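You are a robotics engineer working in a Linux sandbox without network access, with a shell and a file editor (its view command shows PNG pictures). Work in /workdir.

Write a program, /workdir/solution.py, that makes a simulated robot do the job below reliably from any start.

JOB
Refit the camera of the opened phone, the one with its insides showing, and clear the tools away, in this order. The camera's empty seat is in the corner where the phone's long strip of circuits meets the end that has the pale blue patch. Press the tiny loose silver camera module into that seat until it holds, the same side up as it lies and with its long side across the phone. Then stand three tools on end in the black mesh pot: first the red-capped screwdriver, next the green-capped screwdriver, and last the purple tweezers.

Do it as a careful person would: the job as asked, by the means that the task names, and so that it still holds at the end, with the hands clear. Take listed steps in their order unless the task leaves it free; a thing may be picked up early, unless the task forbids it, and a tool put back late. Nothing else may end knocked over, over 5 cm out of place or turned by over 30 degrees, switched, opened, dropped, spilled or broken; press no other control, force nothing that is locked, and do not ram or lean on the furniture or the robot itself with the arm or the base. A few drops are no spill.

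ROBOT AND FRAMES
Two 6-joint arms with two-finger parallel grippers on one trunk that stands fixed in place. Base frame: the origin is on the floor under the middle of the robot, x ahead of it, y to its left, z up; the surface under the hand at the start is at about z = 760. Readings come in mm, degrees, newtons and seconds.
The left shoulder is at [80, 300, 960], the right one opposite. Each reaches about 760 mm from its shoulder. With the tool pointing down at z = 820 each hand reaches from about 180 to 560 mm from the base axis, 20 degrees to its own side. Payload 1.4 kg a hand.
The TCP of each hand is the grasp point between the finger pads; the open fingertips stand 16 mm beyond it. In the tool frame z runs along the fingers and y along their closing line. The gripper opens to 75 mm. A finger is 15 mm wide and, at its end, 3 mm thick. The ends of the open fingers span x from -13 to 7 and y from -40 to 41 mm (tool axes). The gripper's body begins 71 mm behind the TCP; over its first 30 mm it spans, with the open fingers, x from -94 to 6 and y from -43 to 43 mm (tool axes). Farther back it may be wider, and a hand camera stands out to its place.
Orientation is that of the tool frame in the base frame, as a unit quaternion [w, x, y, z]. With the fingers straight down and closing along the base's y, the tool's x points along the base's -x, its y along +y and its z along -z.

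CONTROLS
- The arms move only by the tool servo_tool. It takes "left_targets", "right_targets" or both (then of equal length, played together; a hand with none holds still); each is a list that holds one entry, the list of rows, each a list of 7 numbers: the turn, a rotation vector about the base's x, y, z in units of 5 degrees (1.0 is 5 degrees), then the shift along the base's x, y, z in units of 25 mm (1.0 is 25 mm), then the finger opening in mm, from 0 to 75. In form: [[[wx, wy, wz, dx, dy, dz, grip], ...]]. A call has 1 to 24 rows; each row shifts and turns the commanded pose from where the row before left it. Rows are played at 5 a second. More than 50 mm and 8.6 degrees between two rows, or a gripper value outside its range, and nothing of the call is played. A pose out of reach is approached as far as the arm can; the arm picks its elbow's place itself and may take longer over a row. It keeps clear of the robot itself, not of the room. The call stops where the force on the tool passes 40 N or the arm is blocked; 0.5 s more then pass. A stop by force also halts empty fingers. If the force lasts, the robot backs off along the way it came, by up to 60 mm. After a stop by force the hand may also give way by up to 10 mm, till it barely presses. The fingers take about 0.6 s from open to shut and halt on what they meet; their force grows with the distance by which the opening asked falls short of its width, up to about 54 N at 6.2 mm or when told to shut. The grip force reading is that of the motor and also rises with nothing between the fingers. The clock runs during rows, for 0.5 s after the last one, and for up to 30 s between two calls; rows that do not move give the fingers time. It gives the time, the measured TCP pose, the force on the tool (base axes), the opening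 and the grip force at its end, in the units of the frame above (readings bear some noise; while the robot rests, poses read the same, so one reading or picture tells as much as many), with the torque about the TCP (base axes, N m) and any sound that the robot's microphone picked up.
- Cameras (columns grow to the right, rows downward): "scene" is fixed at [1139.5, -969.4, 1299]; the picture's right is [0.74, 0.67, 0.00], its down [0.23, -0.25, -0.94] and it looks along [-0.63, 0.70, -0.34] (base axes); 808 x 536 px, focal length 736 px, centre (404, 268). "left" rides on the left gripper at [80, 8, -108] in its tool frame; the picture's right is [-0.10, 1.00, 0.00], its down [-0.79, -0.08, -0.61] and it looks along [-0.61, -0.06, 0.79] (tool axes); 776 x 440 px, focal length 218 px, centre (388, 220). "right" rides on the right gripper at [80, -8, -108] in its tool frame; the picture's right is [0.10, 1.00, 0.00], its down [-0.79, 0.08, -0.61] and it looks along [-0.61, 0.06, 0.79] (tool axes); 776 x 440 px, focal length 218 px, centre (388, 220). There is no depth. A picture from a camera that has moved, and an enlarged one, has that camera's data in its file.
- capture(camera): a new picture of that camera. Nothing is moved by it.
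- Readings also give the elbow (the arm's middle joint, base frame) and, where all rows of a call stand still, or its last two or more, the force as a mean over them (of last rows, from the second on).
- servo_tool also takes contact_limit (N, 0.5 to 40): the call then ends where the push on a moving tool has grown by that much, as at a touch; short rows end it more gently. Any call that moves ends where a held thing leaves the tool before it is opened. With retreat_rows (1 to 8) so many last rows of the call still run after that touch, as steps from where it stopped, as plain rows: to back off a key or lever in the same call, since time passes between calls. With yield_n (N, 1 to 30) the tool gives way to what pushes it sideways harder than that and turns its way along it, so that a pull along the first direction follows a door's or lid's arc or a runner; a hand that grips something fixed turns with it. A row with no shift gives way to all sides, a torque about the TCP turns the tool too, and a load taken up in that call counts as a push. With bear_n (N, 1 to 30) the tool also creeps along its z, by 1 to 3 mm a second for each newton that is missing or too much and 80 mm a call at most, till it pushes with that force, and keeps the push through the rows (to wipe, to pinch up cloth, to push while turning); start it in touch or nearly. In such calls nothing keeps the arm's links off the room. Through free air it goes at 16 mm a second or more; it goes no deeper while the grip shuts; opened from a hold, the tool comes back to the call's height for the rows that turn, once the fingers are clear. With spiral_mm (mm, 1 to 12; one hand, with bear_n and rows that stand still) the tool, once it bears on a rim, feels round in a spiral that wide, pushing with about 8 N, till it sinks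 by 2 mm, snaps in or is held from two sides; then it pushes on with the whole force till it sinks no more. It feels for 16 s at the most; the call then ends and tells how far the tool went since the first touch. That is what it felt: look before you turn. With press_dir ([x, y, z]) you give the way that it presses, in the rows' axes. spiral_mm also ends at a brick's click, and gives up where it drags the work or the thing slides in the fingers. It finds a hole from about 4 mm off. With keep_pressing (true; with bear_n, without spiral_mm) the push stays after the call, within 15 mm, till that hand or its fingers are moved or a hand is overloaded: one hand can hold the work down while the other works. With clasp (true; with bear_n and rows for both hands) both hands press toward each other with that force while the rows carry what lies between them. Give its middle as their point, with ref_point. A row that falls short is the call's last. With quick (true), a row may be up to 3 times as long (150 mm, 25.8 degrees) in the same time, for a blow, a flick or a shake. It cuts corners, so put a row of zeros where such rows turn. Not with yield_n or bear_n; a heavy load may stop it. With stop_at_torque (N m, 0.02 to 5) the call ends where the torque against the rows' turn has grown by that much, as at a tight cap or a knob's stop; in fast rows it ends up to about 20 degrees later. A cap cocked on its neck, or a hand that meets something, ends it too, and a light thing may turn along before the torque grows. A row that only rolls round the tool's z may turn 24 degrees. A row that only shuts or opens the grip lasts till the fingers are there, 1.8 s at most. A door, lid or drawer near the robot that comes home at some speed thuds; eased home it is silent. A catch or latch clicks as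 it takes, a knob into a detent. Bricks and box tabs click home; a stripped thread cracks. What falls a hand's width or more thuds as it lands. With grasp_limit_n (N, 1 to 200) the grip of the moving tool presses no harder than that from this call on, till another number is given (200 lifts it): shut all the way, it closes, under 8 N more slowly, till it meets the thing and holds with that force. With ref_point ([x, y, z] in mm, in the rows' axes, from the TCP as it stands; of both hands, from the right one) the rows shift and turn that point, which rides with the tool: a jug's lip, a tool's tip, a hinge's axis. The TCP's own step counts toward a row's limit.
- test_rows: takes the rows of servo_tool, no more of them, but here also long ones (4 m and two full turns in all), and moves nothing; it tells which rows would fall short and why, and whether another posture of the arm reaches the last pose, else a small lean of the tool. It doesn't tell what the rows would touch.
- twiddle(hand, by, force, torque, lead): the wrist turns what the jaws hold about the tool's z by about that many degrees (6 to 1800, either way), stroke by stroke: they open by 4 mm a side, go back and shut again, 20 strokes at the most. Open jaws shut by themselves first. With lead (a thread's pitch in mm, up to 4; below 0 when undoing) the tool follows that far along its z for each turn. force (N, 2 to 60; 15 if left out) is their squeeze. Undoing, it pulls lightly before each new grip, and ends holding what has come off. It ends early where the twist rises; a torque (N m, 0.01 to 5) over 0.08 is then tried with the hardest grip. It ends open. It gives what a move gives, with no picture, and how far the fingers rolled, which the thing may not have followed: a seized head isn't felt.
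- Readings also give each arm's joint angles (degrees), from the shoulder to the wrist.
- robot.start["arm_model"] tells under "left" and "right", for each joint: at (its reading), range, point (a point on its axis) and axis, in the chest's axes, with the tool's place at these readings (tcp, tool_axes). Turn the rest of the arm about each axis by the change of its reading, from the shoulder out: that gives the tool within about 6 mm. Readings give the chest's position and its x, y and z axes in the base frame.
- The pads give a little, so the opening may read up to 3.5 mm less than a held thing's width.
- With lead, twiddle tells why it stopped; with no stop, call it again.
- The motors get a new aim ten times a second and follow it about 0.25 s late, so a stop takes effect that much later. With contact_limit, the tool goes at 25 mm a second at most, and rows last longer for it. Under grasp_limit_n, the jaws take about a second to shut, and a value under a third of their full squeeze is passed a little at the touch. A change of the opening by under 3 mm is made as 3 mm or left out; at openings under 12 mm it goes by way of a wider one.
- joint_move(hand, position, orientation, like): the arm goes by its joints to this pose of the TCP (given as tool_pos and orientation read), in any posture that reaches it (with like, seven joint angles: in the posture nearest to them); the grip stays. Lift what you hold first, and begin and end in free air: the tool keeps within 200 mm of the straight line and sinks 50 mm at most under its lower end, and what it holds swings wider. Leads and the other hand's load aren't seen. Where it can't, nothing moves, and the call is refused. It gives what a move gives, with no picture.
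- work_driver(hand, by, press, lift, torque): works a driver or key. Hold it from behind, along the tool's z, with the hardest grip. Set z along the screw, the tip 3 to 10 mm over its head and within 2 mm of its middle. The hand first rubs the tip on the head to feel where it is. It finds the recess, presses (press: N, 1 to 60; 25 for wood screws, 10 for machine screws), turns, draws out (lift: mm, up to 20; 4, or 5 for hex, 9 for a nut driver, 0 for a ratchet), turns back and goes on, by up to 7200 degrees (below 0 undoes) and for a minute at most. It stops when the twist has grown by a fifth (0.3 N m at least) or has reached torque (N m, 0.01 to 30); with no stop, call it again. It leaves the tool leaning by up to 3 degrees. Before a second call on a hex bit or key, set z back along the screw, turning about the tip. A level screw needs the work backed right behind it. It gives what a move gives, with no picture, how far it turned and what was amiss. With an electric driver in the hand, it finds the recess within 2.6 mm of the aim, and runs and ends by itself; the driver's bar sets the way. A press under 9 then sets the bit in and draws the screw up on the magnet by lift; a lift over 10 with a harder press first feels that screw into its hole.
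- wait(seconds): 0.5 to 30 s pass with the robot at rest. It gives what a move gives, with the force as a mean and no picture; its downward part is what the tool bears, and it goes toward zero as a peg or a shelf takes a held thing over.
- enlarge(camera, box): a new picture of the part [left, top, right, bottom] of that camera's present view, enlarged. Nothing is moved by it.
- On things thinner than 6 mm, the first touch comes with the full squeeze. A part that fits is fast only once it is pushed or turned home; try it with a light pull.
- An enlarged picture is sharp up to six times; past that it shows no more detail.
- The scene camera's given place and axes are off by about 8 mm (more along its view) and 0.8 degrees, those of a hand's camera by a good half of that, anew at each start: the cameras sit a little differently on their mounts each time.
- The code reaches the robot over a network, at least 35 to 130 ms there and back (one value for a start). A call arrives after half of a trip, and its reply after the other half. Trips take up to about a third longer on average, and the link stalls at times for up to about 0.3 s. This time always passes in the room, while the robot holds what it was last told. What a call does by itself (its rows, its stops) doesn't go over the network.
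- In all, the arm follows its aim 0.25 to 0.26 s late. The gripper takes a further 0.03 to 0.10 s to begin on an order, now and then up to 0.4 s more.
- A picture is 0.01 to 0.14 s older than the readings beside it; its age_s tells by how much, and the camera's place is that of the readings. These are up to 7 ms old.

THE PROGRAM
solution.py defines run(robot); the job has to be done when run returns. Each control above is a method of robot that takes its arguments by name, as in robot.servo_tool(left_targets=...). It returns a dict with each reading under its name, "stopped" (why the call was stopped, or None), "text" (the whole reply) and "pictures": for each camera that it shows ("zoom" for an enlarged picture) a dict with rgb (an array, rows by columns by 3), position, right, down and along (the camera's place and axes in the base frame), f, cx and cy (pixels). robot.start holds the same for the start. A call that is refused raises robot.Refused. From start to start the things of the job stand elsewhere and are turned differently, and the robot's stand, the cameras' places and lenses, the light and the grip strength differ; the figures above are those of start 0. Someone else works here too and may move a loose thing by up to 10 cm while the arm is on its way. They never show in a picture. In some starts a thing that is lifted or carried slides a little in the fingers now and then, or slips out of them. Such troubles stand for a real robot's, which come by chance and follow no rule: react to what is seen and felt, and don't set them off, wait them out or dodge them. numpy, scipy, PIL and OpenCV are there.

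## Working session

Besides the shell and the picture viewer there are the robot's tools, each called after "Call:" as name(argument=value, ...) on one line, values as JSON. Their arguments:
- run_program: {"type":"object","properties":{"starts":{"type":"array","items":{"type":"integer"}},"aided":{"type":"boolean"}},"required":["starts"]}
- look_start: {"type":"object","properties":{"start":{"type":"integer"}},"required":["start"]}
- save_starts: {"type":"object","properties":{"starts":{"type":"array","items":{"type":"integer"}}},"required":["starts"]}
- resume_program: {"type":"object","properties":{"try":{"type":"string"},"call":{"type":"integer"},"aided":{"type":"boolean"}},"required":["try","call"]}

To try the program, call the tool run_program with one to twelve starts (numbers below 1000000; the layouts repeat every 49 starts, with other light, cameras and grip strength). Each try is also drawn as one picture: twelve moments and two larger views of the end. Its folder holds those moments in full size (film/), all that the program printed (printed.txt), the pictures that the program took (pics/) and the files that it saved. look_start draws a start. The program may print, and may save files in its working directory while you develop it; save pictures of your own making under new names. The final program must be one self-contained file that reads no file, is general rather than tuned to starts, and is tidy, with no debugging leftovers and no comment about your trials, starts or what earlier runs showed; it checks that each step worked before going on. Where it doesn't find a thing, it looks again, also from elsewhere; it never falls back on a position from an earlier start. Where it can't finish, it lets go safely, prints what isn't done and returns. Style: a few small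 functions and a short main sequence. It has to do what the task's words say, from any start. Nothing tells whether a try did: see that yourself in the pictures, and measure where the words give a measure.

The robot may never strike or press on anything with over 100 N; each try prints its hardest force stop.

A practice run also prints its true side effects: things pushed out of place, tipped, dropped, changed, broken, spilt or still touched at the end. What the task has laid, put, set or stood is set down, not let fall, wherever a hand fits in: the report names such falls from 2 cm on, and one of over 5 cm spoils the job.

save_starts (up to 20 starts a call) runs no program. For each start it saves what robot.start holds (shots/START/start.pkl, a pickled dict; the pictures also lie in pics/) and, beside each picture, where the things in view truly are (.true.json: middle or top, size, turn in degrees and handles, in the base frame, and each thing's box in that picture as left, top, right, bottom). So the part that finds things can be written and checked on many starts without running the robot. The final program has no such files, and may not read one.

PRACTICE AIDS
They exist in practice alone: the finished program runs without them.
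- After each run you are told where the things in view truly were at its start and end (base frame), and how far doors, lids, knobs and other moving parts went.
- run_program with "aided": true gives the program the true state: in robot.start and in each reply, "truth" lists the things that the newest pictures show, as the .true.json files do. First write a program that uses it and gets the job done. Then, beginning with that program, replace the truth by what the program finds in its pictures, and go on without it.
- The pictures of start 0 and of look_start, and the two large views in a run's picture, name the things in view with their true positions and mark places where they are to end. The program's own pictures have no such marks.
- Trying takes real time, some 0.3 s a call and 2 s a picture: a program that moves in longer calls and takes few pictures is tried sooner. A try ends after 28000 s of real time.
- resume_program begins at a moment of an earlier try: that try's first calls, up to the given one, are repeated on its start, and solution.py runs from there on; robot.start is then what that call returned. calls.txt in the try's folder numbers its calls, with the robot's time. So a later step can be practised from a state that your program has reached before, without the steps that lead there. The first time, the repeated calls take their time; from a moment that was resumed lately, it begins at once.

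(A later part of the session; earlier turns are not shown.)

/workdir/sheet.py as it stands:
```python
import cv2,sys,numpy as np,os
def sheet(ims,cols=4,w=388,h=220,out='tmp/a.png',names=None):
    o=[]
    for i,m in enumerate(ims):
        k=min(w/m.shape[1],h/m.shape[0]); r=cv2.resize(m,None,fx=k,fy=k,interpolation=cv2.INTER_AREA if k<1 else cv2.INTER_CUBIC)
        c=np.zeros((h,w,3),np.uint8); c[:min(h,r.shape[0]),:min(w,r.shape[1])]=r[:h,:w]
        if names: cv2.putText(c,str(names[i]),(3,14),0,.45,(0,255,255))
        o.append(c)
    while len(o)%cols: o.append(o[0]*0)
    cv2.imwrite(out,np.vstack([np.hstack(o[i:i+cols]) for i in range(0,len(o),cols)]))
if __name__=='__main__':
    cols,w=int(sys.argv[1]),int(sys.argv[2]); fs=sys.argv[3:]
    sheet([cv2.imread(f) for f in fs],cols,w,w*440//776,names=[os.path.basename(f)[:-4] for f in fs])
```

View /workdir/tmp/a.png

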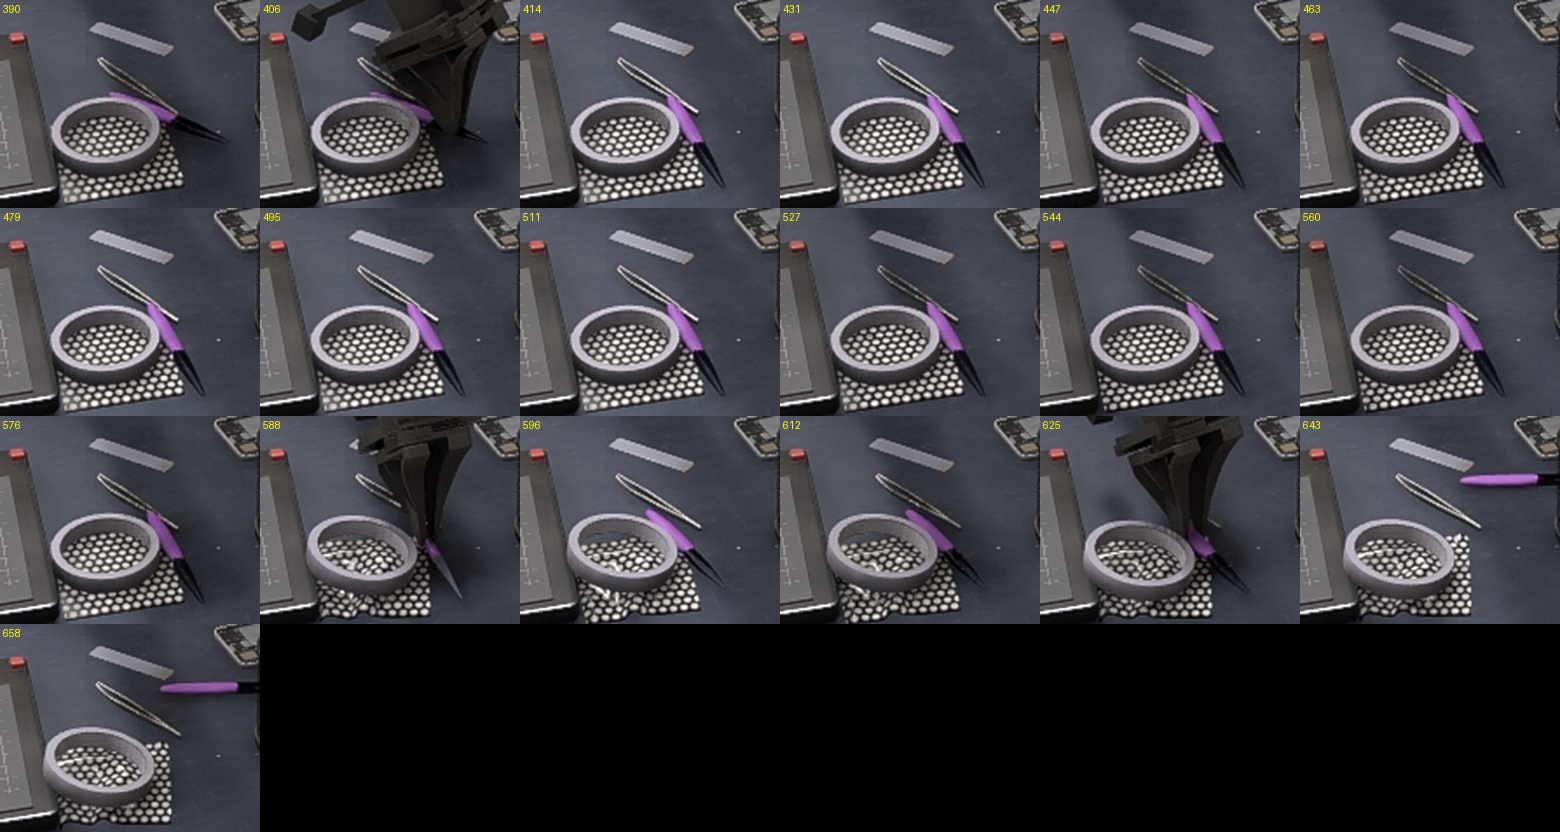

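```bash
cd /workdir && ls runs | tail -15 && cmp solution.py tmp/final_v13.py && echo same && python sheet.py 3 520 runs/062_start364/pics/197_zoom.png runs/062_start366/pics/195_zoom.png runs/062_start373/pics/184_zoom.png
```

```text
061_start46
062_start362
062_start363
062_start364
062_start365
062_start366
062_start367
062_start368
062_start369
062_start370
062_start371
062_start372
062_start373
063_start371
064_start371
same
```

View /workdir/tmp/a.png

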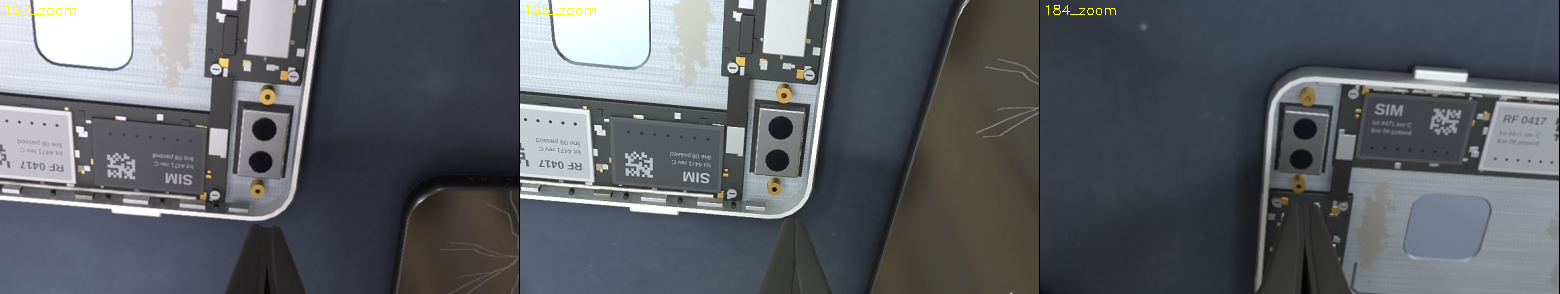

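```bash
cd /workdir && cat src/a_geometry.py src/b_arm.py
```

```text
"""Refit the phone's camera module, then stand three tools in the mesh pot (right arm only).

The arm first calibrates itself from pictures of its hand camera. Each step then starts from new pictures of the bench,
finds its things by drawn templates, plans a grip that clears the pot and the wall, and is repeated until it is seen
(or, for the module, heard) to be done. Poses are 4 x 4 matrices in the base frame (mm); angles are in degrees.
"""
from collections import namedtuple
from contextlib import suppress
from functools import cache, lru_cache, partial
from itertools import product

import cv2
import numpy as np
from scipy.ndimage import maximum_filter
from scipy.optimize import least_squares, minimize
from scipy.spatial import ConvexHull
from scipy.spatial.transform import Rotation

TABLE = 760.0
MIDDLE = np.array([480.0, -250.0, TABLE])
UP = np.array([0.0, 0.0, 1.0])

# The arm: base of the first joint, link lengths, wrist centre to TCP, joint ranges.
ARM_BASE = np.array([60.0, -300.0, 960.0])
SHOULDER, UPPER_ARM, FOREARM, WRIST, ELBOW_ZERO = 20.0, 264.0, 252.3, 74.0, 13.75
WRIST_TO_TCP = np.array([44.0, 0.0, 166.4])
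JOINT_RANGE = np.array([[-148, -88, 20, -88, 2, -118], [173, 118, 175, 88, 178, 118]])


class Failed(Exception):
    """A step did not work."""


class Unseen(Failed):
    """A picture does not show what it should."""


class Stopped(Failed):
    """The robot ended a move early."""


# ---------------------------------------------------------------- geometry

def turn(axes, angles):
    return Rotation.from_euler(axes, angles, degrees=True).as_matrix()


def pose(position, rotation=np.eye(3)):
    matrix = np.eye(4)
    matrix[:3, :3], matrix[:3, 3] = rotation, position
    return matrix


def apply(matrix, points):
    return np.asarray(points, float) @ matrix[:3, :3].T + matrix[:3, 3]


def shifted(matrix, by):
    return pose(by) @ matrix


def pointing(yaw=0.0, pitch=0.0, lean=0.0):
    """Fingers down, then pitched forward (away from the camera), leant sideways and turned by yaw."""
    return turn("ZXY", [yaw, lean, 180 - pitch])


def yaw_of(matrix):
    return np.degrees(np.arctan2(matrix[1, 0], matrix[0, 0]))


def bearing_of(place):
    """The direction in which the arm reaches out to the place."""
    return np.degrees(np.arctan2(place[1, 3] - ARM_BASE[1], place[0, 3] - ARM_BASE[0]))


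def joints_of(tool):
    """Joint angles for a pose of the TCP; where the arm is too short, the elbow's is out of range."""
    x, _, z = tool[:3, :3].T
    wrist = apply(tool, -WRIST_TO_TCP) - ARM_BASE
    swing = np.arctan2(wrist[1], wrist[0])
    out, side = np.array([np.cos(swing), np.sin(swing), 0]), np.array([-np.sin(swing), np.cos(swing), 0])
    pitch = np.arctan2(z @ out, -z[2])
    reach = wrist @ out - SHOULDER - WRIST * np.sin(pitch)
    height = wrist[2] + WRIST * np.cos(pitch)
    cos_bend = (reach ** 2 + height ** 2 - UPPER_ARM ** 2 - FOREARM ** 2) / (2 * UPPER_ARM * FOREARM)
    bend = np.arccos(np.clip(cos_bend, -1, 1))
    lift = np.arctan2(reach, height) - np.arctan2(FOREARM * np.sin(bend), UPPER_ARM + FOREARM * np.cos(bend))
    elbow = bend + np.radians(ELBOW_ZERO)
    back = -out * np.cos(pitch) - UP * np.sin(pitch)
    roll = np.arctan2(np.cross(back, x) @ z, back @ x)
    return np.degrees([swing, lift, elbow, np.pi - lift - elbow - pitch, np.arccos(np.clip(z @ side, -1, 1)), roll])


def pose_of(joints):
    swing, lift, elbow, flex, side, roll = joints
    pitch = 180 - lift - elbow - flex
    wrist = (turn("y", lift) @ UP * UPPER_ARM + turn("y", lift + elbow - ELBOW_ZERO) @ UP * FOREARM
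             - turn("y", -pitch) @ UP * WRIST + [SHOULDER, 0, 0])
    rotation = turn("ZY", [swing, 180 - pitch]) @ turn("XZ", [side - 90, roll])
    return pose(ARM_BASE + turn("z", swing) @ wrist + rotation @ WRIST_TO_TCP, rotation)


def reachable(tool, margin=2.0):
    joints = joints_of(tool)
    return bool(np.all(joints > JOINT_RANGE[0] + margin) and np.all(joints < JOINT_RANGE[1] - margin))


def spin_between(start, goal):
    """The turn about the vertical from one pose of the hand to another, the way round that the wrist allows."""
    spin, by_joints = yaw_of(goal @ np.linalg.inv(start)), (joints_of(goal) - joints_of(start)) @ [1, 0, 0, 0, 0, -1]
    return spin + 360 * round((by_joints - spin) / 360)


def way(start, goal, step=25.0):
    """Poses up to the goal: the TCP on a straight line, the wrist turning by the way its joints allow."""
    first, last, shift = joints_of(start), joints_of(goal), goal[:3, 3] - start[:3, 3]
    count = int(max(np.linalg.norm(shift) / step, np.abs(last - first).sum() / 7)) + 1
    shares = np.arange(1, count + 1) / count
    by_joints = [pose_of(first + share * (last - first)) for share in shares]
    straight = [pose(start[:3, 3] + share * shift, on_way[:3, :3]) for share, on_way in zip(shares, by_joints)]
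    return straight if all(reachable(on_way, 0.5) for on_way in straight) else by_joints


# ---------------------------------------------------------------- the arm and its camera

CAMERA_MOUNT = pose([79.8, -7.7, -107.8], turn("ZYX", [84.4, 0.0, -37.7]))
JOINT_PLAY = np.array([0.16, 0.03, 0.01, 0.01, 0.05, 0.035])
# Spread of the errors that calibrate() finds: five joint zeros, camera shift, camera turn, wrist sag.
ERROR_SPREAD = np.array([1.0, 1.0, 2.0, 2.0, 2.5, 3.5, 3.5, 3.5, 0.4, 0.4, 0.4, 0.1])


@cache
def hand_parts(opening):
    """Corners of the hand's convex parts in the tool frame: fingers, finger roots, body, motor, camera."""
    def prism(outline, side):
        return [(x, side * (opening / 2 + y), z) for x, z, thick in outline for y in (0, thick)]

    def box(xs, ys, zs):
        return [(x, y, z) for x in xs for y in ys for z in zs]

    blade = [(6, 16, 3), (-8, 16, 3), (-13, 4, 6), (-52, -40, 18), (-52, -66, 26), (8, -66, 26), (7, 0, 8)]
    root = [(-52, -40, 18), (-92, -52, 26), (-92, -66, 26), (-52, -66, 26)]
    camera = [turn("y", angle) @ [21, y, 0] + [80, -8, -112] for angle in range(0, 360, 45) for y in (-16, 16)]
    return [np.array(part, float) for part in (
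        prism(blade, 1), prism(blade, -1), prism(root, 1), prism(root, -1), box((-94, 6), (-45, 45), (-90, -66)),
        box((-90, -12), (-32, 32), (-200, -90)), camera)]


class View:
    """A picture of the hand's camera, with the joint angles at which it was taken."""

    def __init__(self, arm, picture):
        self.arm, self.rgb, self.joints, self.opening = arm, picture["rgb"], arm.joints + arm.play, arm.opening
        focal, column, row = picture["f"], picture["cx"] - 0.5, picture["cy"] - 0.5
        self.lens = np.array([[focal, 0, column], [0, focal, row], [0, 0, 1]])

    def camera(self):
        return self.arm.tool_at(self.joints) @ self.arm.mount()

    def pixels(self, points):
        seen = apply(np.linalg.inv(self.camera()), points) @ self.lens.T
        return seen[..., :2] / np.maximum(seen[..., 2:], 1e-3)

    def parts_in_view(self):
        return [apply(self.arm.tool_at(self.joints), np.maximum(part, -140)) for part in hand_parts(self.opening)[:-1]]

    @lru_cache(32)
    def clear_of_robot(self, margin):
        mask = np.full(self.rgb.shape[:2], 255, np.uint8)
        for part in self.parts_in_view():
            cv2.fillConvexPoly(mask, cv2.convexHull(self.pixels(part).clip(-1e4, 1e4).astype(np.int32)), 0)
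        return cv2.erode(mask, np.ones((3, 3)), iterations=max(1, round(margin * self.lens[0, 0] / 130)))

    def sample(self, grid, margin=2.0):
        """The colours seen at a grid of points; nan where the robot hides them or they are out of view."""
        where = self.pixels(grid).astype(np.float32)
        colours = cv2.remap(self.rgb, where, None, cv2.INTER_LINEAR).astype(np.float32)
        colours[cv2.remap(self.clear_of_robot(margin), where, None, cv2.INTER_NEAREST) == 0] = np.nan
        return colours


class SceneView(View):
    """A new picture of the fixed camera."""

    def __init__(self, arm):
        self.picture = arm.robot.capture(camera="scene")["pictures"]["scene"]
        super().__init__(arm, self.picture)

    def camera(self):
        return pose(self.picture["position"], np.transpose([self.picture[axis] for axis in ("right", "down", "along")]))

    def parts_in_view(self):
        tool, (swing, lift) = self.arm.tool_at(self.joints), self.joints[:2]
        elbow = ARM_BASE + turn("ZY", [swing, lift]) @ UP * UPPER_ARM
        wrist = apply(tool, -WRIST_TO_TCP - [[0, 0, WRIST], [0, 0, 0]])
        return [[ARM_BASE, elbow], [elbow, *wrist], *(apply(tool, part) for part in hand_parts(self.opening))]


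class Arm:
    """The right arm, moved and read in true poses rather than in the motors' readings."""

    def __init__(self, robot):
        self.robot, self.errors, self.stand = robot, np.zeros(len(ERROR_SPREAD)), np.eye(4)
        self.joints, self.play, self.grip, self.heard, self.stopped_at = None, np.zeros(6), 75.0, "", None
        self.note(robot.start)

    def note(self, reply):
        w, x, y, z = reply["right_orientation"]
        self.reading = pose(reply["right_tool_pos"], Rotation.from_quat([x, y, z, w]).as_matrix())
        joints = joints_of(self.reading)
        if self.joints is not None:
            self.play = np.clip(self.play - (joints - self.joints), -JOINT_PLAY, JOINT_PLAY)
        self.joints, self.opening = joints, reply["right_gripper_width"]
        self.clock, self.reply = reply["clock"], reply  #D
        self.heard += " ".join(line for line in reply["text"].splitlines() if line.startswith("heard"))

    def joint_errors(self, joints):
        """What the joints' zeros and the arm's weight add to the angles that the motors read."""
        _, lift, elbow, flex, side, _ = np.radians(joints)
        pitch = np.pi - lift - elbow - flex
        hand = np.sin(pitch) * (1.0 + 0.55 * np.sin(side))
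        forearm = hand + 5.8 * np.sin(lift + elbow - np.radians(ELBOW_ZERO))
        sag = np.array([0, 0.04 * (forearm + 9.2 * np.sin(lift)), 0.02 * forearm,
                        0.33 * hand + 0.1 * np.tanh(30 * hand), 0.6 * np.cos(pitch) * np.cos(side), 0])
        return np.r_[0, self.errors[:5]] + sag * (1 + self.errors[11])

    def tool_at(self, joints):
        return self.stand @ pose_of(joints + self.joint_errors(joints))

    def tool(self):
        return self.tool_at(self.joints + self.play)

    def mount(self):
        return CAMERA_MOUNT @ pose(self.errors[5:8], turn("xyz", self.errors[8:11]))

    def reading_for(self, tool):
        joints = joints_of(np.linalg.inv(self.stand) @ tool)
        return pose_of(joints - self.joint_errors(joints))

    def reaches(self, tool, margin=3.0):
        return reachable(np.linalg.inv(self.stand) @ tool, 0.0) and reachable(self.reading_for(tool), margin)

    def holding(self):
        return self.grip == 0 and self.opening > 1.5

    def play_rows(self, steps, **options):
        """Play steps of (turn in degrees, shift in mm)."""
        rows = [[*(step[:3] / 5), *(step[3:] / 25), self.grip] for step in np.array(steps, float)]
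        for first in range(0, len(rows), 24):
            reply = self.robot.servo_tool(right_targets=[np.array(rows[first:first + 24]).tolist()], **options)
            self.note(reply)
            if reply["stopped"]:
                self.note(self.robot.wait(seconds=1.0))
                self.stopped_at = self.tool()
                raise Stopped(reply["stopped"].split(";")[0])

    def follow(self, readings, **options):
        """Play a path, with a new call wherever the first joint turns back, so as to keep track of its play."""
        path = [self.reading, *readings]
        steps = [np.r_[Rotation.from_matrix(b[:3, :3] @ a[:3, :3].T).as_rotvec(degrees=True), b[:3, 3] - a[:3, 3]]
                 for a, b in zip(path, readings)]
        leftward = np.diff([joints_of(reading)[0] for reading in path]) > 0
        for leg in np.split(np.array(steps), np.flatnonzero(np.diff(leftward)) + 1):
            self.play_rows(leg, **options)

    def move(self, *tools, step=25.0, **options):
        """Go through the poses without a stop."""
        if not all(self.reaches(tool, 0.5) for tool in tools):
            raise Failed("a pose is out of reach")
        stops = [self.reading, *map(self.reading_for, tools)]
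        self.follow([on_way for start, goal in zip(stops, stops[1:]) for on_way in way(start, goal, step)], **options)

    def settle(self, tool, within, tries=12, **options):
        """Come to rest at a pose despite the joints' friction."""
        for attempt in range(tries):
            now = self.tool()
            miss = tool[:3, 3] - now[:3, 3]
            askew = Rotation.from_matrix(tool[:3, :3] @ now[:3, :3].T).magnitude() > np.radians(1.5 + within / 4)
            log("   settle", within, attempt, miss, askew) if within < 2 else 0  #D
            if not askew and np.linalg.norm(miss * [1, 1, 0.4]) < within * (1 + attempt / 12):
                return
            if askew or np.linalg.norm(miss) > 6:
                self.move(tool, step=25.0 if within > 5 else 12.0, **options)
            else:
                self.nudge(miss)

    def nudge(self, by):
        """A small shift by the three big joints alone, since the wrist's joints move in jerks."""
        rates = [(pose_of(self.joints + 0.1 * unit) - self.reading)[:3, 3] / 0.1 for unit in np.eye(6)[:3]]
        self.follow([pose_of(self.joints + np.r_[np.linalg.solve(np.transpose(rates), by), 0, 0, 0])])

    def touch(self, tool):
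        """Come down on a surface near the pose, in steps so as not to drift aside, and return the miss."""
        self.settle(shifted(tool, 9 * UP), 1.5, 5)
        for _ in range(5):
            miss = (tool - self.tool())[:3, 3]
            log("   step", -miss, self.reply["right_wrist_force"])  #D
            if miss[2] > -2.5:
                break
            self.nudge([*miss[:2], -2.5])
        self.bear(3)
        log("touch", (self.tool() - tool)[:3, 3])  #D
        return (self.tool() - tool)[:3, 3]

    def bear(self, force, rows=6, wipe=(0, 0), spin=0):
        """Creep down until the fingertips push with this force, and wipe and turn by that much a row."""
        self.play_rows([[0, 0, spin, *wipe, 0]] * rows, bear_n=force, press_dir=[0, 0, -1])
        log("   bear", force, "tip", apply(self.tool(), [0, 0, 16]), "yaw", yaw_of(self.tool()), self.reply["right_wrist_force"], odd(self.reply))  #D

    def set_grip(self, opening, **options):
        if opening != self.grip:
            self.grip = float(opening)
            self.play_rows(np.zeros((3, 6)), **options)

    def look(self, at=None, zoom=1.0):
        """A picture from the hand's camera once the arm rests, enlarged about the point `at` if that is given."""
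        for _ in range(6):
            before = self.joints
            self.note(self.robot.wait(seconds=0.5))
            log("   still moving", self.joints - before) if np.abs(self.joints - before).max() >= 0.2 else 0  #D
            if np.abs(self.joints - before).max() < 0.2:
                break
        if at is None:
            return View(self, self.robot.capture(camera="right")["pictures"]["right"])
        whole = View(self, self.robot.start["pictures"]["right"])
        size = np.array(whole.rgb.shape[1::-1])
        corner = np.clip(whole.pixels(at) - size / zoom / 2, 0, size - size / zoom - 0.01)
        reply = self.robot.enlarge(camera="right", box=[*corner.tolist(), *(corner + size / zoom).tolist()])
        return View(self, reply["pictures"]["zoom"])


def level_grid(centre, half, step, yaw=0.0):
    """Points of a level rectangle about centre; rows run along its x, columns along its y."""
    xs, ys = (step * np.arange(-round(h / step), round(h / step) + 1) for h in np.broadcast_to(half, 2))
    return apply(pose(centre, turn("z", yaw)), np.stack(np.meshgrid(xs, ys, [0.0], indexing="ij"), -1)[:, :, 0])


@cache
def bench_grid(height, step=1.0):
    return level_grid(MIDDLE + height * UP, [280, 300], step)
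```

```bash
cd /workdir && cat src/f_job.py
```

```text
# ---------------------------------------------------------------- taking and laying

def sight(arm, thing, place, hand):
    """The thing's exact pose, seen from just above `hand`, a pose in its frame."""
    arm.settle(place @ hand @ STAND_OFF, 3.0, 4)
    if thing.small:
        return confirm(arm.look(place[:3, 3], 5), LENSES if thing is MODULE else thing, place, 0.6)
    return confirm(arm.look(place[:3, 3], 1.4), thing, place, 0.45)


def pick(bench, place, grip):
    """Shut the fingers on the thing with their tips on the bench."""
    arm, thing = bench.arm, grip.thing
    arm.set_grip(grip.opening)
    bench.travel(bench.raised(place @ grip.tool @ STAND_OFF))
    bench.check_pot()
    with suppress(Unseen if thing.small else ()):
        place = sight(arm, thing, place, grip.tool)
    higher = arm.touch(place @ grip.tool)[2]
    if higher > 10:
        raise Failed(f"a finger landed on something beside the {thing.name}")
    bench.hold, bench.taken_at = grip._replace(tool=shifted(grip.tool, max(higher, 0) * UP)), place
    t0 = arm.tool()  #D
    arm.nudge(5 * UP)
    arm.set_grip(0, grasp_limit_n=5 if thing.small else 40)
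    log("shut", arm.tool()[:3, 3] - t0[:3, 3], arm.opening)  #D
    if not arm.holding() or arm.opening > grip.width + 3:
        let_go(arm, 12, 25)
        raise Failed(f"the fingers missed the {thing.name}")
    bench.check_pot()


def let_go(arm, by, back):
    """Open the fingers a little and draw them back along their length."""
    arm.set_grip(arm.opening + by)
    arm.settle(arm.tool() @ pose([0, 0, -back]), 4.0, 4)


def lay(bench, spot):
    """Set what the hand holds down on the bench."""
    tool = spot @ bench.hold.tool
    bench.carry(tool)
    bench.arm.touch(tool)
    let_go(bench.arm, 10, 25)


def put_down(bench):
    """Lay what the hand still holds on a bare spot near where it was taken, or else back in its place."""
    if bench.pot_moved():
        bench.look_over()
    thing, spot = bench.hold.thing, bench.taken_at
    onward = partial(regrip_cost, bench, [(grip, spot) for grip in grips_of(thing)])
    with suppress(Failed):
        _, spot = plan_laying(bench, thing, spot, [(0, bench.hold)], onward)
    lay(bench, spot)


def take(bench, thing, place, goals, flat=True):
    """Take the thing for one of the goals and return that goal; None if it was only laid ready for a better grip."""
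    bench.mark(thing, place)
    grip, goal, direct = plan(bench, thing, place, goals, flat)
    log("grip", fmt(grip.tool), grip[2:-1], "goal", fmt(goal), direct)  #D
    pick(bench, place, grip)
    return goal if direct else lay(bench, goal)


# ---------------------------------------------------------------- the camera module

def seek(bench, view, face, centre):
    """The pose and score of what looks most like this face of the module, on whatever it may lie."""
    found, score = locate([view], face, centre, 70)
    ground = (bench.height_at(level_grid(found[:3, 3], (7, 4), 1.0, yaw_of(found))) % CLUTTER).mean()
    log("seek module", face is BACK, fmt(found), score, ground)  #D
    return locate([view], face, np.r_[found[:2, 3], TABLE + ground + face.height], 6)[0], score


def new_in_phone(bench, phone):
    """The pose of what lies in the phone and wasn't there at first; the shiny blue patch is left out."""
    spots, change = level_grid([0, 0, 0], (74, 33), 1.0), 0.0
    pictures = [mosaic(views, apply(place, spots)) for views, place in (bench.bare_phone, (bench.views, phone))]
    for cue, weight in ((lightness, 2.5), (warmth, 14)):
        first, now = (cue(picture, 1) for picture in pictures)
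        now -= np.nanmedian(now - first)
        change += weight * np.abs(now - now.clip(cv2.erode(first, None), cv2.dilate(first, None)))
    changed = (change > 1) & (np.abs(spots - [-28.5, -3.5, 0]).max(2) > 12)
    peak = spots.reshape(-1, 3)[cv2.GaussianBlur(np.float32(changed), None, 4).argmax()]
    patch = spots[changed & (np.linalg.norm(spots - peak, axis=2) < 13)]
    log("new in phone", len(patch), peak)  #D
    if len(patch) < 50:
        raise Failed("the camera module is not to be seen")
    dx, dy, x, y = cv2.fitLine(np.float32(patch[:, :2]), cv2.DIST_L2, 0, 0.01, 0.01).ravel()
    return phone @ pose([x, y, 2], turn("z", np.degrees(np.arctan2(dy, dx))))


def find_module(bench, phone):
    """The side of the module that is up (MODULE or BACK), its pose, and whether it lies flat on the bare mat."""
    module, score = locate(bench.views, MODULE)
    log("find module", fmt(module), score)  #D
    if score > MODULE.least and bench.height_at(module[:3, 3], 8) % CLUTTER == 0:
        return MODULE, module, True
    spots, backs = (phone @ SEAT_IN_PHONE, bench.arm.stopped_at, module, phone, bench.taken_at), []
    for spot in (spot for spot in spots if spot is not None):
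        centre = np.r_[spot[:2, 3], TABLE + 5]
        bench.travel(bench.raised(pose(centre, pointing(bearing_of(spot) + bench.chance.uniform(-60, 60)))))
        view = bench.arm.look(centre, 3)
        dump([view], "seek")  #D
        module, score = seek(bench, view, LENSES, centre)
        if score > LENSES.least:
            return MODULE, module, False
        backs.append(seek(bench, view, BACK, centre))
    module, score = max(backs, key=lambda back: back[1])
    if score < BACK.least or bench.height_at(module[:3, 3]) % CLUTTER > 1:
        module = new_in_phone(bench, phone)
    return BACK, module, False


def turn_over(bench, module):
    """Lay a module that has fallen on its face on a bare spot; tip it onto its edge there, and on till it lies flat."""
    bench.mark(BACK, module)
    arm, first = bench.arm, first_grips(bench, BACK, module, False)
    grip, spot = plan_laying(bench, BACK, module, first, partial(tipping_cost, bench))
    log("turn over", fmt(grip.tool), grip[2:-1], "at", fmt(spot))  #D
    pick(bench, module, grip)
    lay(bench, spot)
    for _ in range(4):
        pick(bench, spot, TIPPING)
        spot = bench.taken_at
        for tool in (arm.tool(), spot @ TIPPED):
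            arm.settle(shifted(tool, 18 * UP), 4.0, 3)
        arm.touch(spot @ TIPPED)
        let_go(arm, 10, 25)
        view = arm.look(spot[:3, 3], 4)
        dump([view], "tipped")  #D
        log("tipped", [locate([view], face, spot[:3, 3], 12)[1] for face in (LENSES, BACK)])  #D
        if any(locate([view], face, spot[:3, 3], 12)[1] > 0.66 for face in (LENSES, BACK)):
            return


def lies_in(module, seat):
    """Whether the module lies in the seat's narrow bay, where it can be slid home but not taken."""
    off = np.linalg.inv(seat) @ module
    log("module in seat", fmt(off))  #D
    return -5.5 < off[0, 3] < 7.5 and -4.5 < off[1, 3] < 3 and abs(off[1, 0]) < 0.3


def module_in(arm, seat):
    """Where the module lies; it has to be in the seat."""
    module = confirm(arm.look(seat[:3, 3], 5), LENSES, shifted(seat, MODULE.height * UP), 0.6)
    if not lies_in(module, seat):
        raise Failed("the camera module has missed its seat")
    return module


def drop_in_seat(bench, goal):
    """Line the module up with the seat, both seen in one picture, let it go just over it and return the seat."""
    arm, over_seat = bench.arm, UP * (goal[2, 3] - TABLE - SEAT.height)
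    beside = bench.raised(goal @ bench.hold.tool @ BESIDE, TABLE + 15)
    bench.carry(beside)
    arm.settle(beside, 2.5, 4)
    view = arm.look(goal[:3, 3], 4)
    seat = confirm(view, SEAT, shifted(goal, -over_seat), 0.6, 6.0)
    module = confirm(view, LENSES, arm.tool() @ np.linalg.inv(bench.hold.tool), 0.6)
    tool = shifted(seat, over_seat) @ np.linalg.inv(module) @ arm.tool()
    arm.settle(shifted(tool, 6 * UP), 1.5, 4)
    arm.settle(tool, 0.5, 20)
    log("drop miss", (arm.tool() - tool)[:3, 3], "dir", tool[:2, 0])  #D
    let_go(arm, 6, 36)
    return seat


def hand_across(bench, place, opening):
    """The hand, in the frame of a place in the bay, with its tips on that place and closing along the phone."""
    choice = cheapest(bench, [(hand_cost(bench, place, grip._replace(opening=opening)) + abs(grip.pitch), grip)
                              for grip in grips_of(MODULE) if grip.width == 10])
    if not choice:
        raise Failed("the hand has no room at the camera's seat")
    bench.arm.set_grip(opening)
    return shifted(choice[1].tool, MODULE.height * UP)


def push_off_ledge(bench, module, seat):
    """Push a module that may rest on the circuit board's edge into the bay, with one finger outside the end wall."""
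    along, across, _ = apply(np.linalg.inv(seat), module[:3, 3])
    if across < -1:
        place = seat @ pose([along, 3, 1.5])
        tool = place @ hand_across(bench, place, 30)
        bench.travel(tool @ STAND_OFF)
        bench.arm.touch(tool)
        bench.arm.nudge(5 * UP)
        bench.arm.set_grip(15)
        log("nipped", bench.arm.opening, (bench.arm.tool() - tool)[:3, 3])  #D
        let_go(bench.arm, 10, 25)


def steer(arm, module, seat):
    """Drag and turn the module under the fingertips, in small steps, until it lies over the seat or snaps in."""
    seat = seat @ pose([0, 0, 0], turn("z", 0 if seat[:3, 0] @ module[:3, 0] > 0 else 180))
    goal = seat @ np.linalg.inv(module) @ arm.tool()
    for _ in range(12):
        miss, spin = (goal - arm.tool())[:2, 3], yaw_of(goal @ np.linalg.inv(arm.tool()))
        log("   steer", miss, spin)  #D
        if "snap" in arm.heard or (np.linalg.norm(miss) < 1.5 and abs(spin) < 2):
            return
        arm.bear(1, 3, miss / max(4.0, 1.2 * np.linalg.norm(miss)), np.clip(spin / 3, -2, 2))


def press(bench, module, seat):
    """Press the module home with the shut fingertips."""
    arm, hand = bench.arm, hand_across(bench, module, 0)
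    log("press", fmt(module @ hand))  #D
    bench.travel(module @ hand @ STAND_OFF)
    module = sight(arm, MODULE, module, hand)
    if np.linalg.norm(arm.touch(module @ hand)[:2]) > 3.5:
        raise Failed("the fingertips came down beside the camera module")
    for force in (10, 18, 30):
        arm.bear(force, 10)
        if arm.tool()[2, 3] < (module @ hand)[2, 3] - 15:
            raise Failed("the phone has given way under the fingertips")
        if "snap" in arm.heard and force > 10:
            break
    arm.bear(1, 12)
    snapped = "snap" in arm.heard
    steer(arm, module, seat)
    arm.settle(module @ hand @ STAND_OFF, 4.0, 5)
    if not snapped:
        raise Failed("the camera module has not snapped in")
    confirm(arm.look(module[:3, 3], 5), LENSES, module, 0.6)


def refit_camera(bench):
    """True once the module has snapped into its seat; False if it was only turned over or laid ready."""
    bench.look_over()
    phone = bench.find(PHONE)
    bench.mark(PHONE, phone)
    bench.bare_phone = bench.bare_phone or (bench.views, phone)
    (side, module, flat), seat = find_module(bench, phone), phone @ SEAT_IN_PHONE
    if side is BACK:
        turn_over(bench, module)
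        return False
    if not lies_in(module, seat):
        goal = take(bench, MODULE, module, [(0, seat @ pose(9 * UP, turn("z", spin))) for spin in (0, 180)], flat)
        if goal is None:
            return False
        seat = drop_in_seat(bench, goal)
        module = module_in(bench.arm, seat)
    elif "snap" not in bench.arm.heard:
        push_off_ledge(bench, module, seat)
    press(bench, module, seat)
    return True


# ---------------------------------------------------------------- the tools

def places_in_pot(bench, lean):
    """(cost, pose) of a tool just over the pot's floor, tip down, leaning away from the hand and best to that side.

    The tip is aimed at the near half, so that it still finds the mouth if the tool has swung down in the fingers.
    """
    return [(abs(side - lean) / 5 + (height - inward) / 3,
             pose([*bench.pot[:2, 3], POT_FLOOR + height], turn("z", bearing_of(bench.pot) + side + 180))
             @ pose([inward, 0, 0], turn("y", 90 - tilt)) @ pose([-63, 0, 0]))
            for side, tilt, height, inward in product(range(-40, 41, 20), (16, 20, 26), (8, 14), (10, 20))]


def lower_into_pot(bench, goal):
    """Let the held tool down into the pot, a little to the side where it catches on something, and let go."""
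    arm, tool, bench.potted = bench.arm, goal @ bench.hold.tool, bench.hold.thing
    bench.travel(bench.raised(tool))
    arm.settle(bench.raised(tool), 3.0, 3)
    bench.check_pot()
    bench.level = POT_FLOOR + 145
    # The limit grows from try to try, since in a stretched arm the joints' friction alone reads as a touch.
    for aside, limit in ((0, 10), (6, 20), (-6, 28)):
        with suppress(Stopped):
            for height in (25, 0):
                arm.settle(shifted(tool, height * UP + aside * tool[:3, 1]), 2.5, 2, contact_limit=limit)
                log("lowered", height, arm.tool()[:3, 3] - tool[:3, 3], arm.opening, odd(arm.reply))  #D
        log("inserted", aside, arm.tool()[:3, 3] - tool[:3, 3], arm.opening, odd(arm.reply))  #D
        if not arm.holding():
            raise Failed("the tool has slipped from the fingers")
        bench.check_pot()
        if arm.tool()[2, 3] < tool[2, 3] + 8:
            return let_go(arm, 14, 35)
    raise Failed("the tool does not go into the pot")


def stand_in_pot(bench, thing, lean):
    """True once the tool was brought to the pot and is seen standing in it; until then, make one move toward that."""
    bench.look_over()
    if thing is bench.potted and thing in bench.standing:
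        return True
    goal = take(bench, thing, bench.find(thing), places_in_pot(bench, lean))
    if goal is not None:
        lower_into_pot(bench, goal)
    return False


# ---------------------------------------------------------------- the job

def learn_arm(bench):
    views = survey(bench.arm)
    calibrate(bench.arm, views)
    dump(views, "survey")  #D
    return True


def withdraw(bench):
    bench.travel(bench.raised(pose([380, -300, 950], pointing())))
    return True


def keep_trying(bench, step, *details):
    """Repeat the step, each time with an empty hand, until it reports that it is done."""
    for _ in range(14):
        try:
            if bench.arm.holding():
                put_down(bench)
            if step(bench, *details):
                return True
        except (Failed, bench.arm.robot.Refused) as trouble:
            print(f"Trying again: {trouble}")
            log("TROUBLE", trouble, odd(bench.arm.reply), fmt(bench.arm.tool()), bench.arm.opening)  #D
    return False


def run(robot):
    bench = Bench(Arm(robot))
    start_log(bench.arm)  #D
    todo = [("calibrate the arm", learn_arm),
            ("refit the camera", refit_camera),
            ("stand the red-capped screwdriver in the pot", stand_in_pot, RED, 40),
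            ("stand the green-capped screwdriver in the pot", stand_in_pot, GREEN, -40),
            ("stand the purple tweezers in the pot", stand_in_pot, TWEEZERS, 0)]
    while todo and keep_trying(bench, *todo[0][1:]):
        todo.pop(0)
    keep_trying(bench, withdraw)
    print("Not done: " + "; ".join(step[0] for step in todo) if todo else "The job is done.")
```

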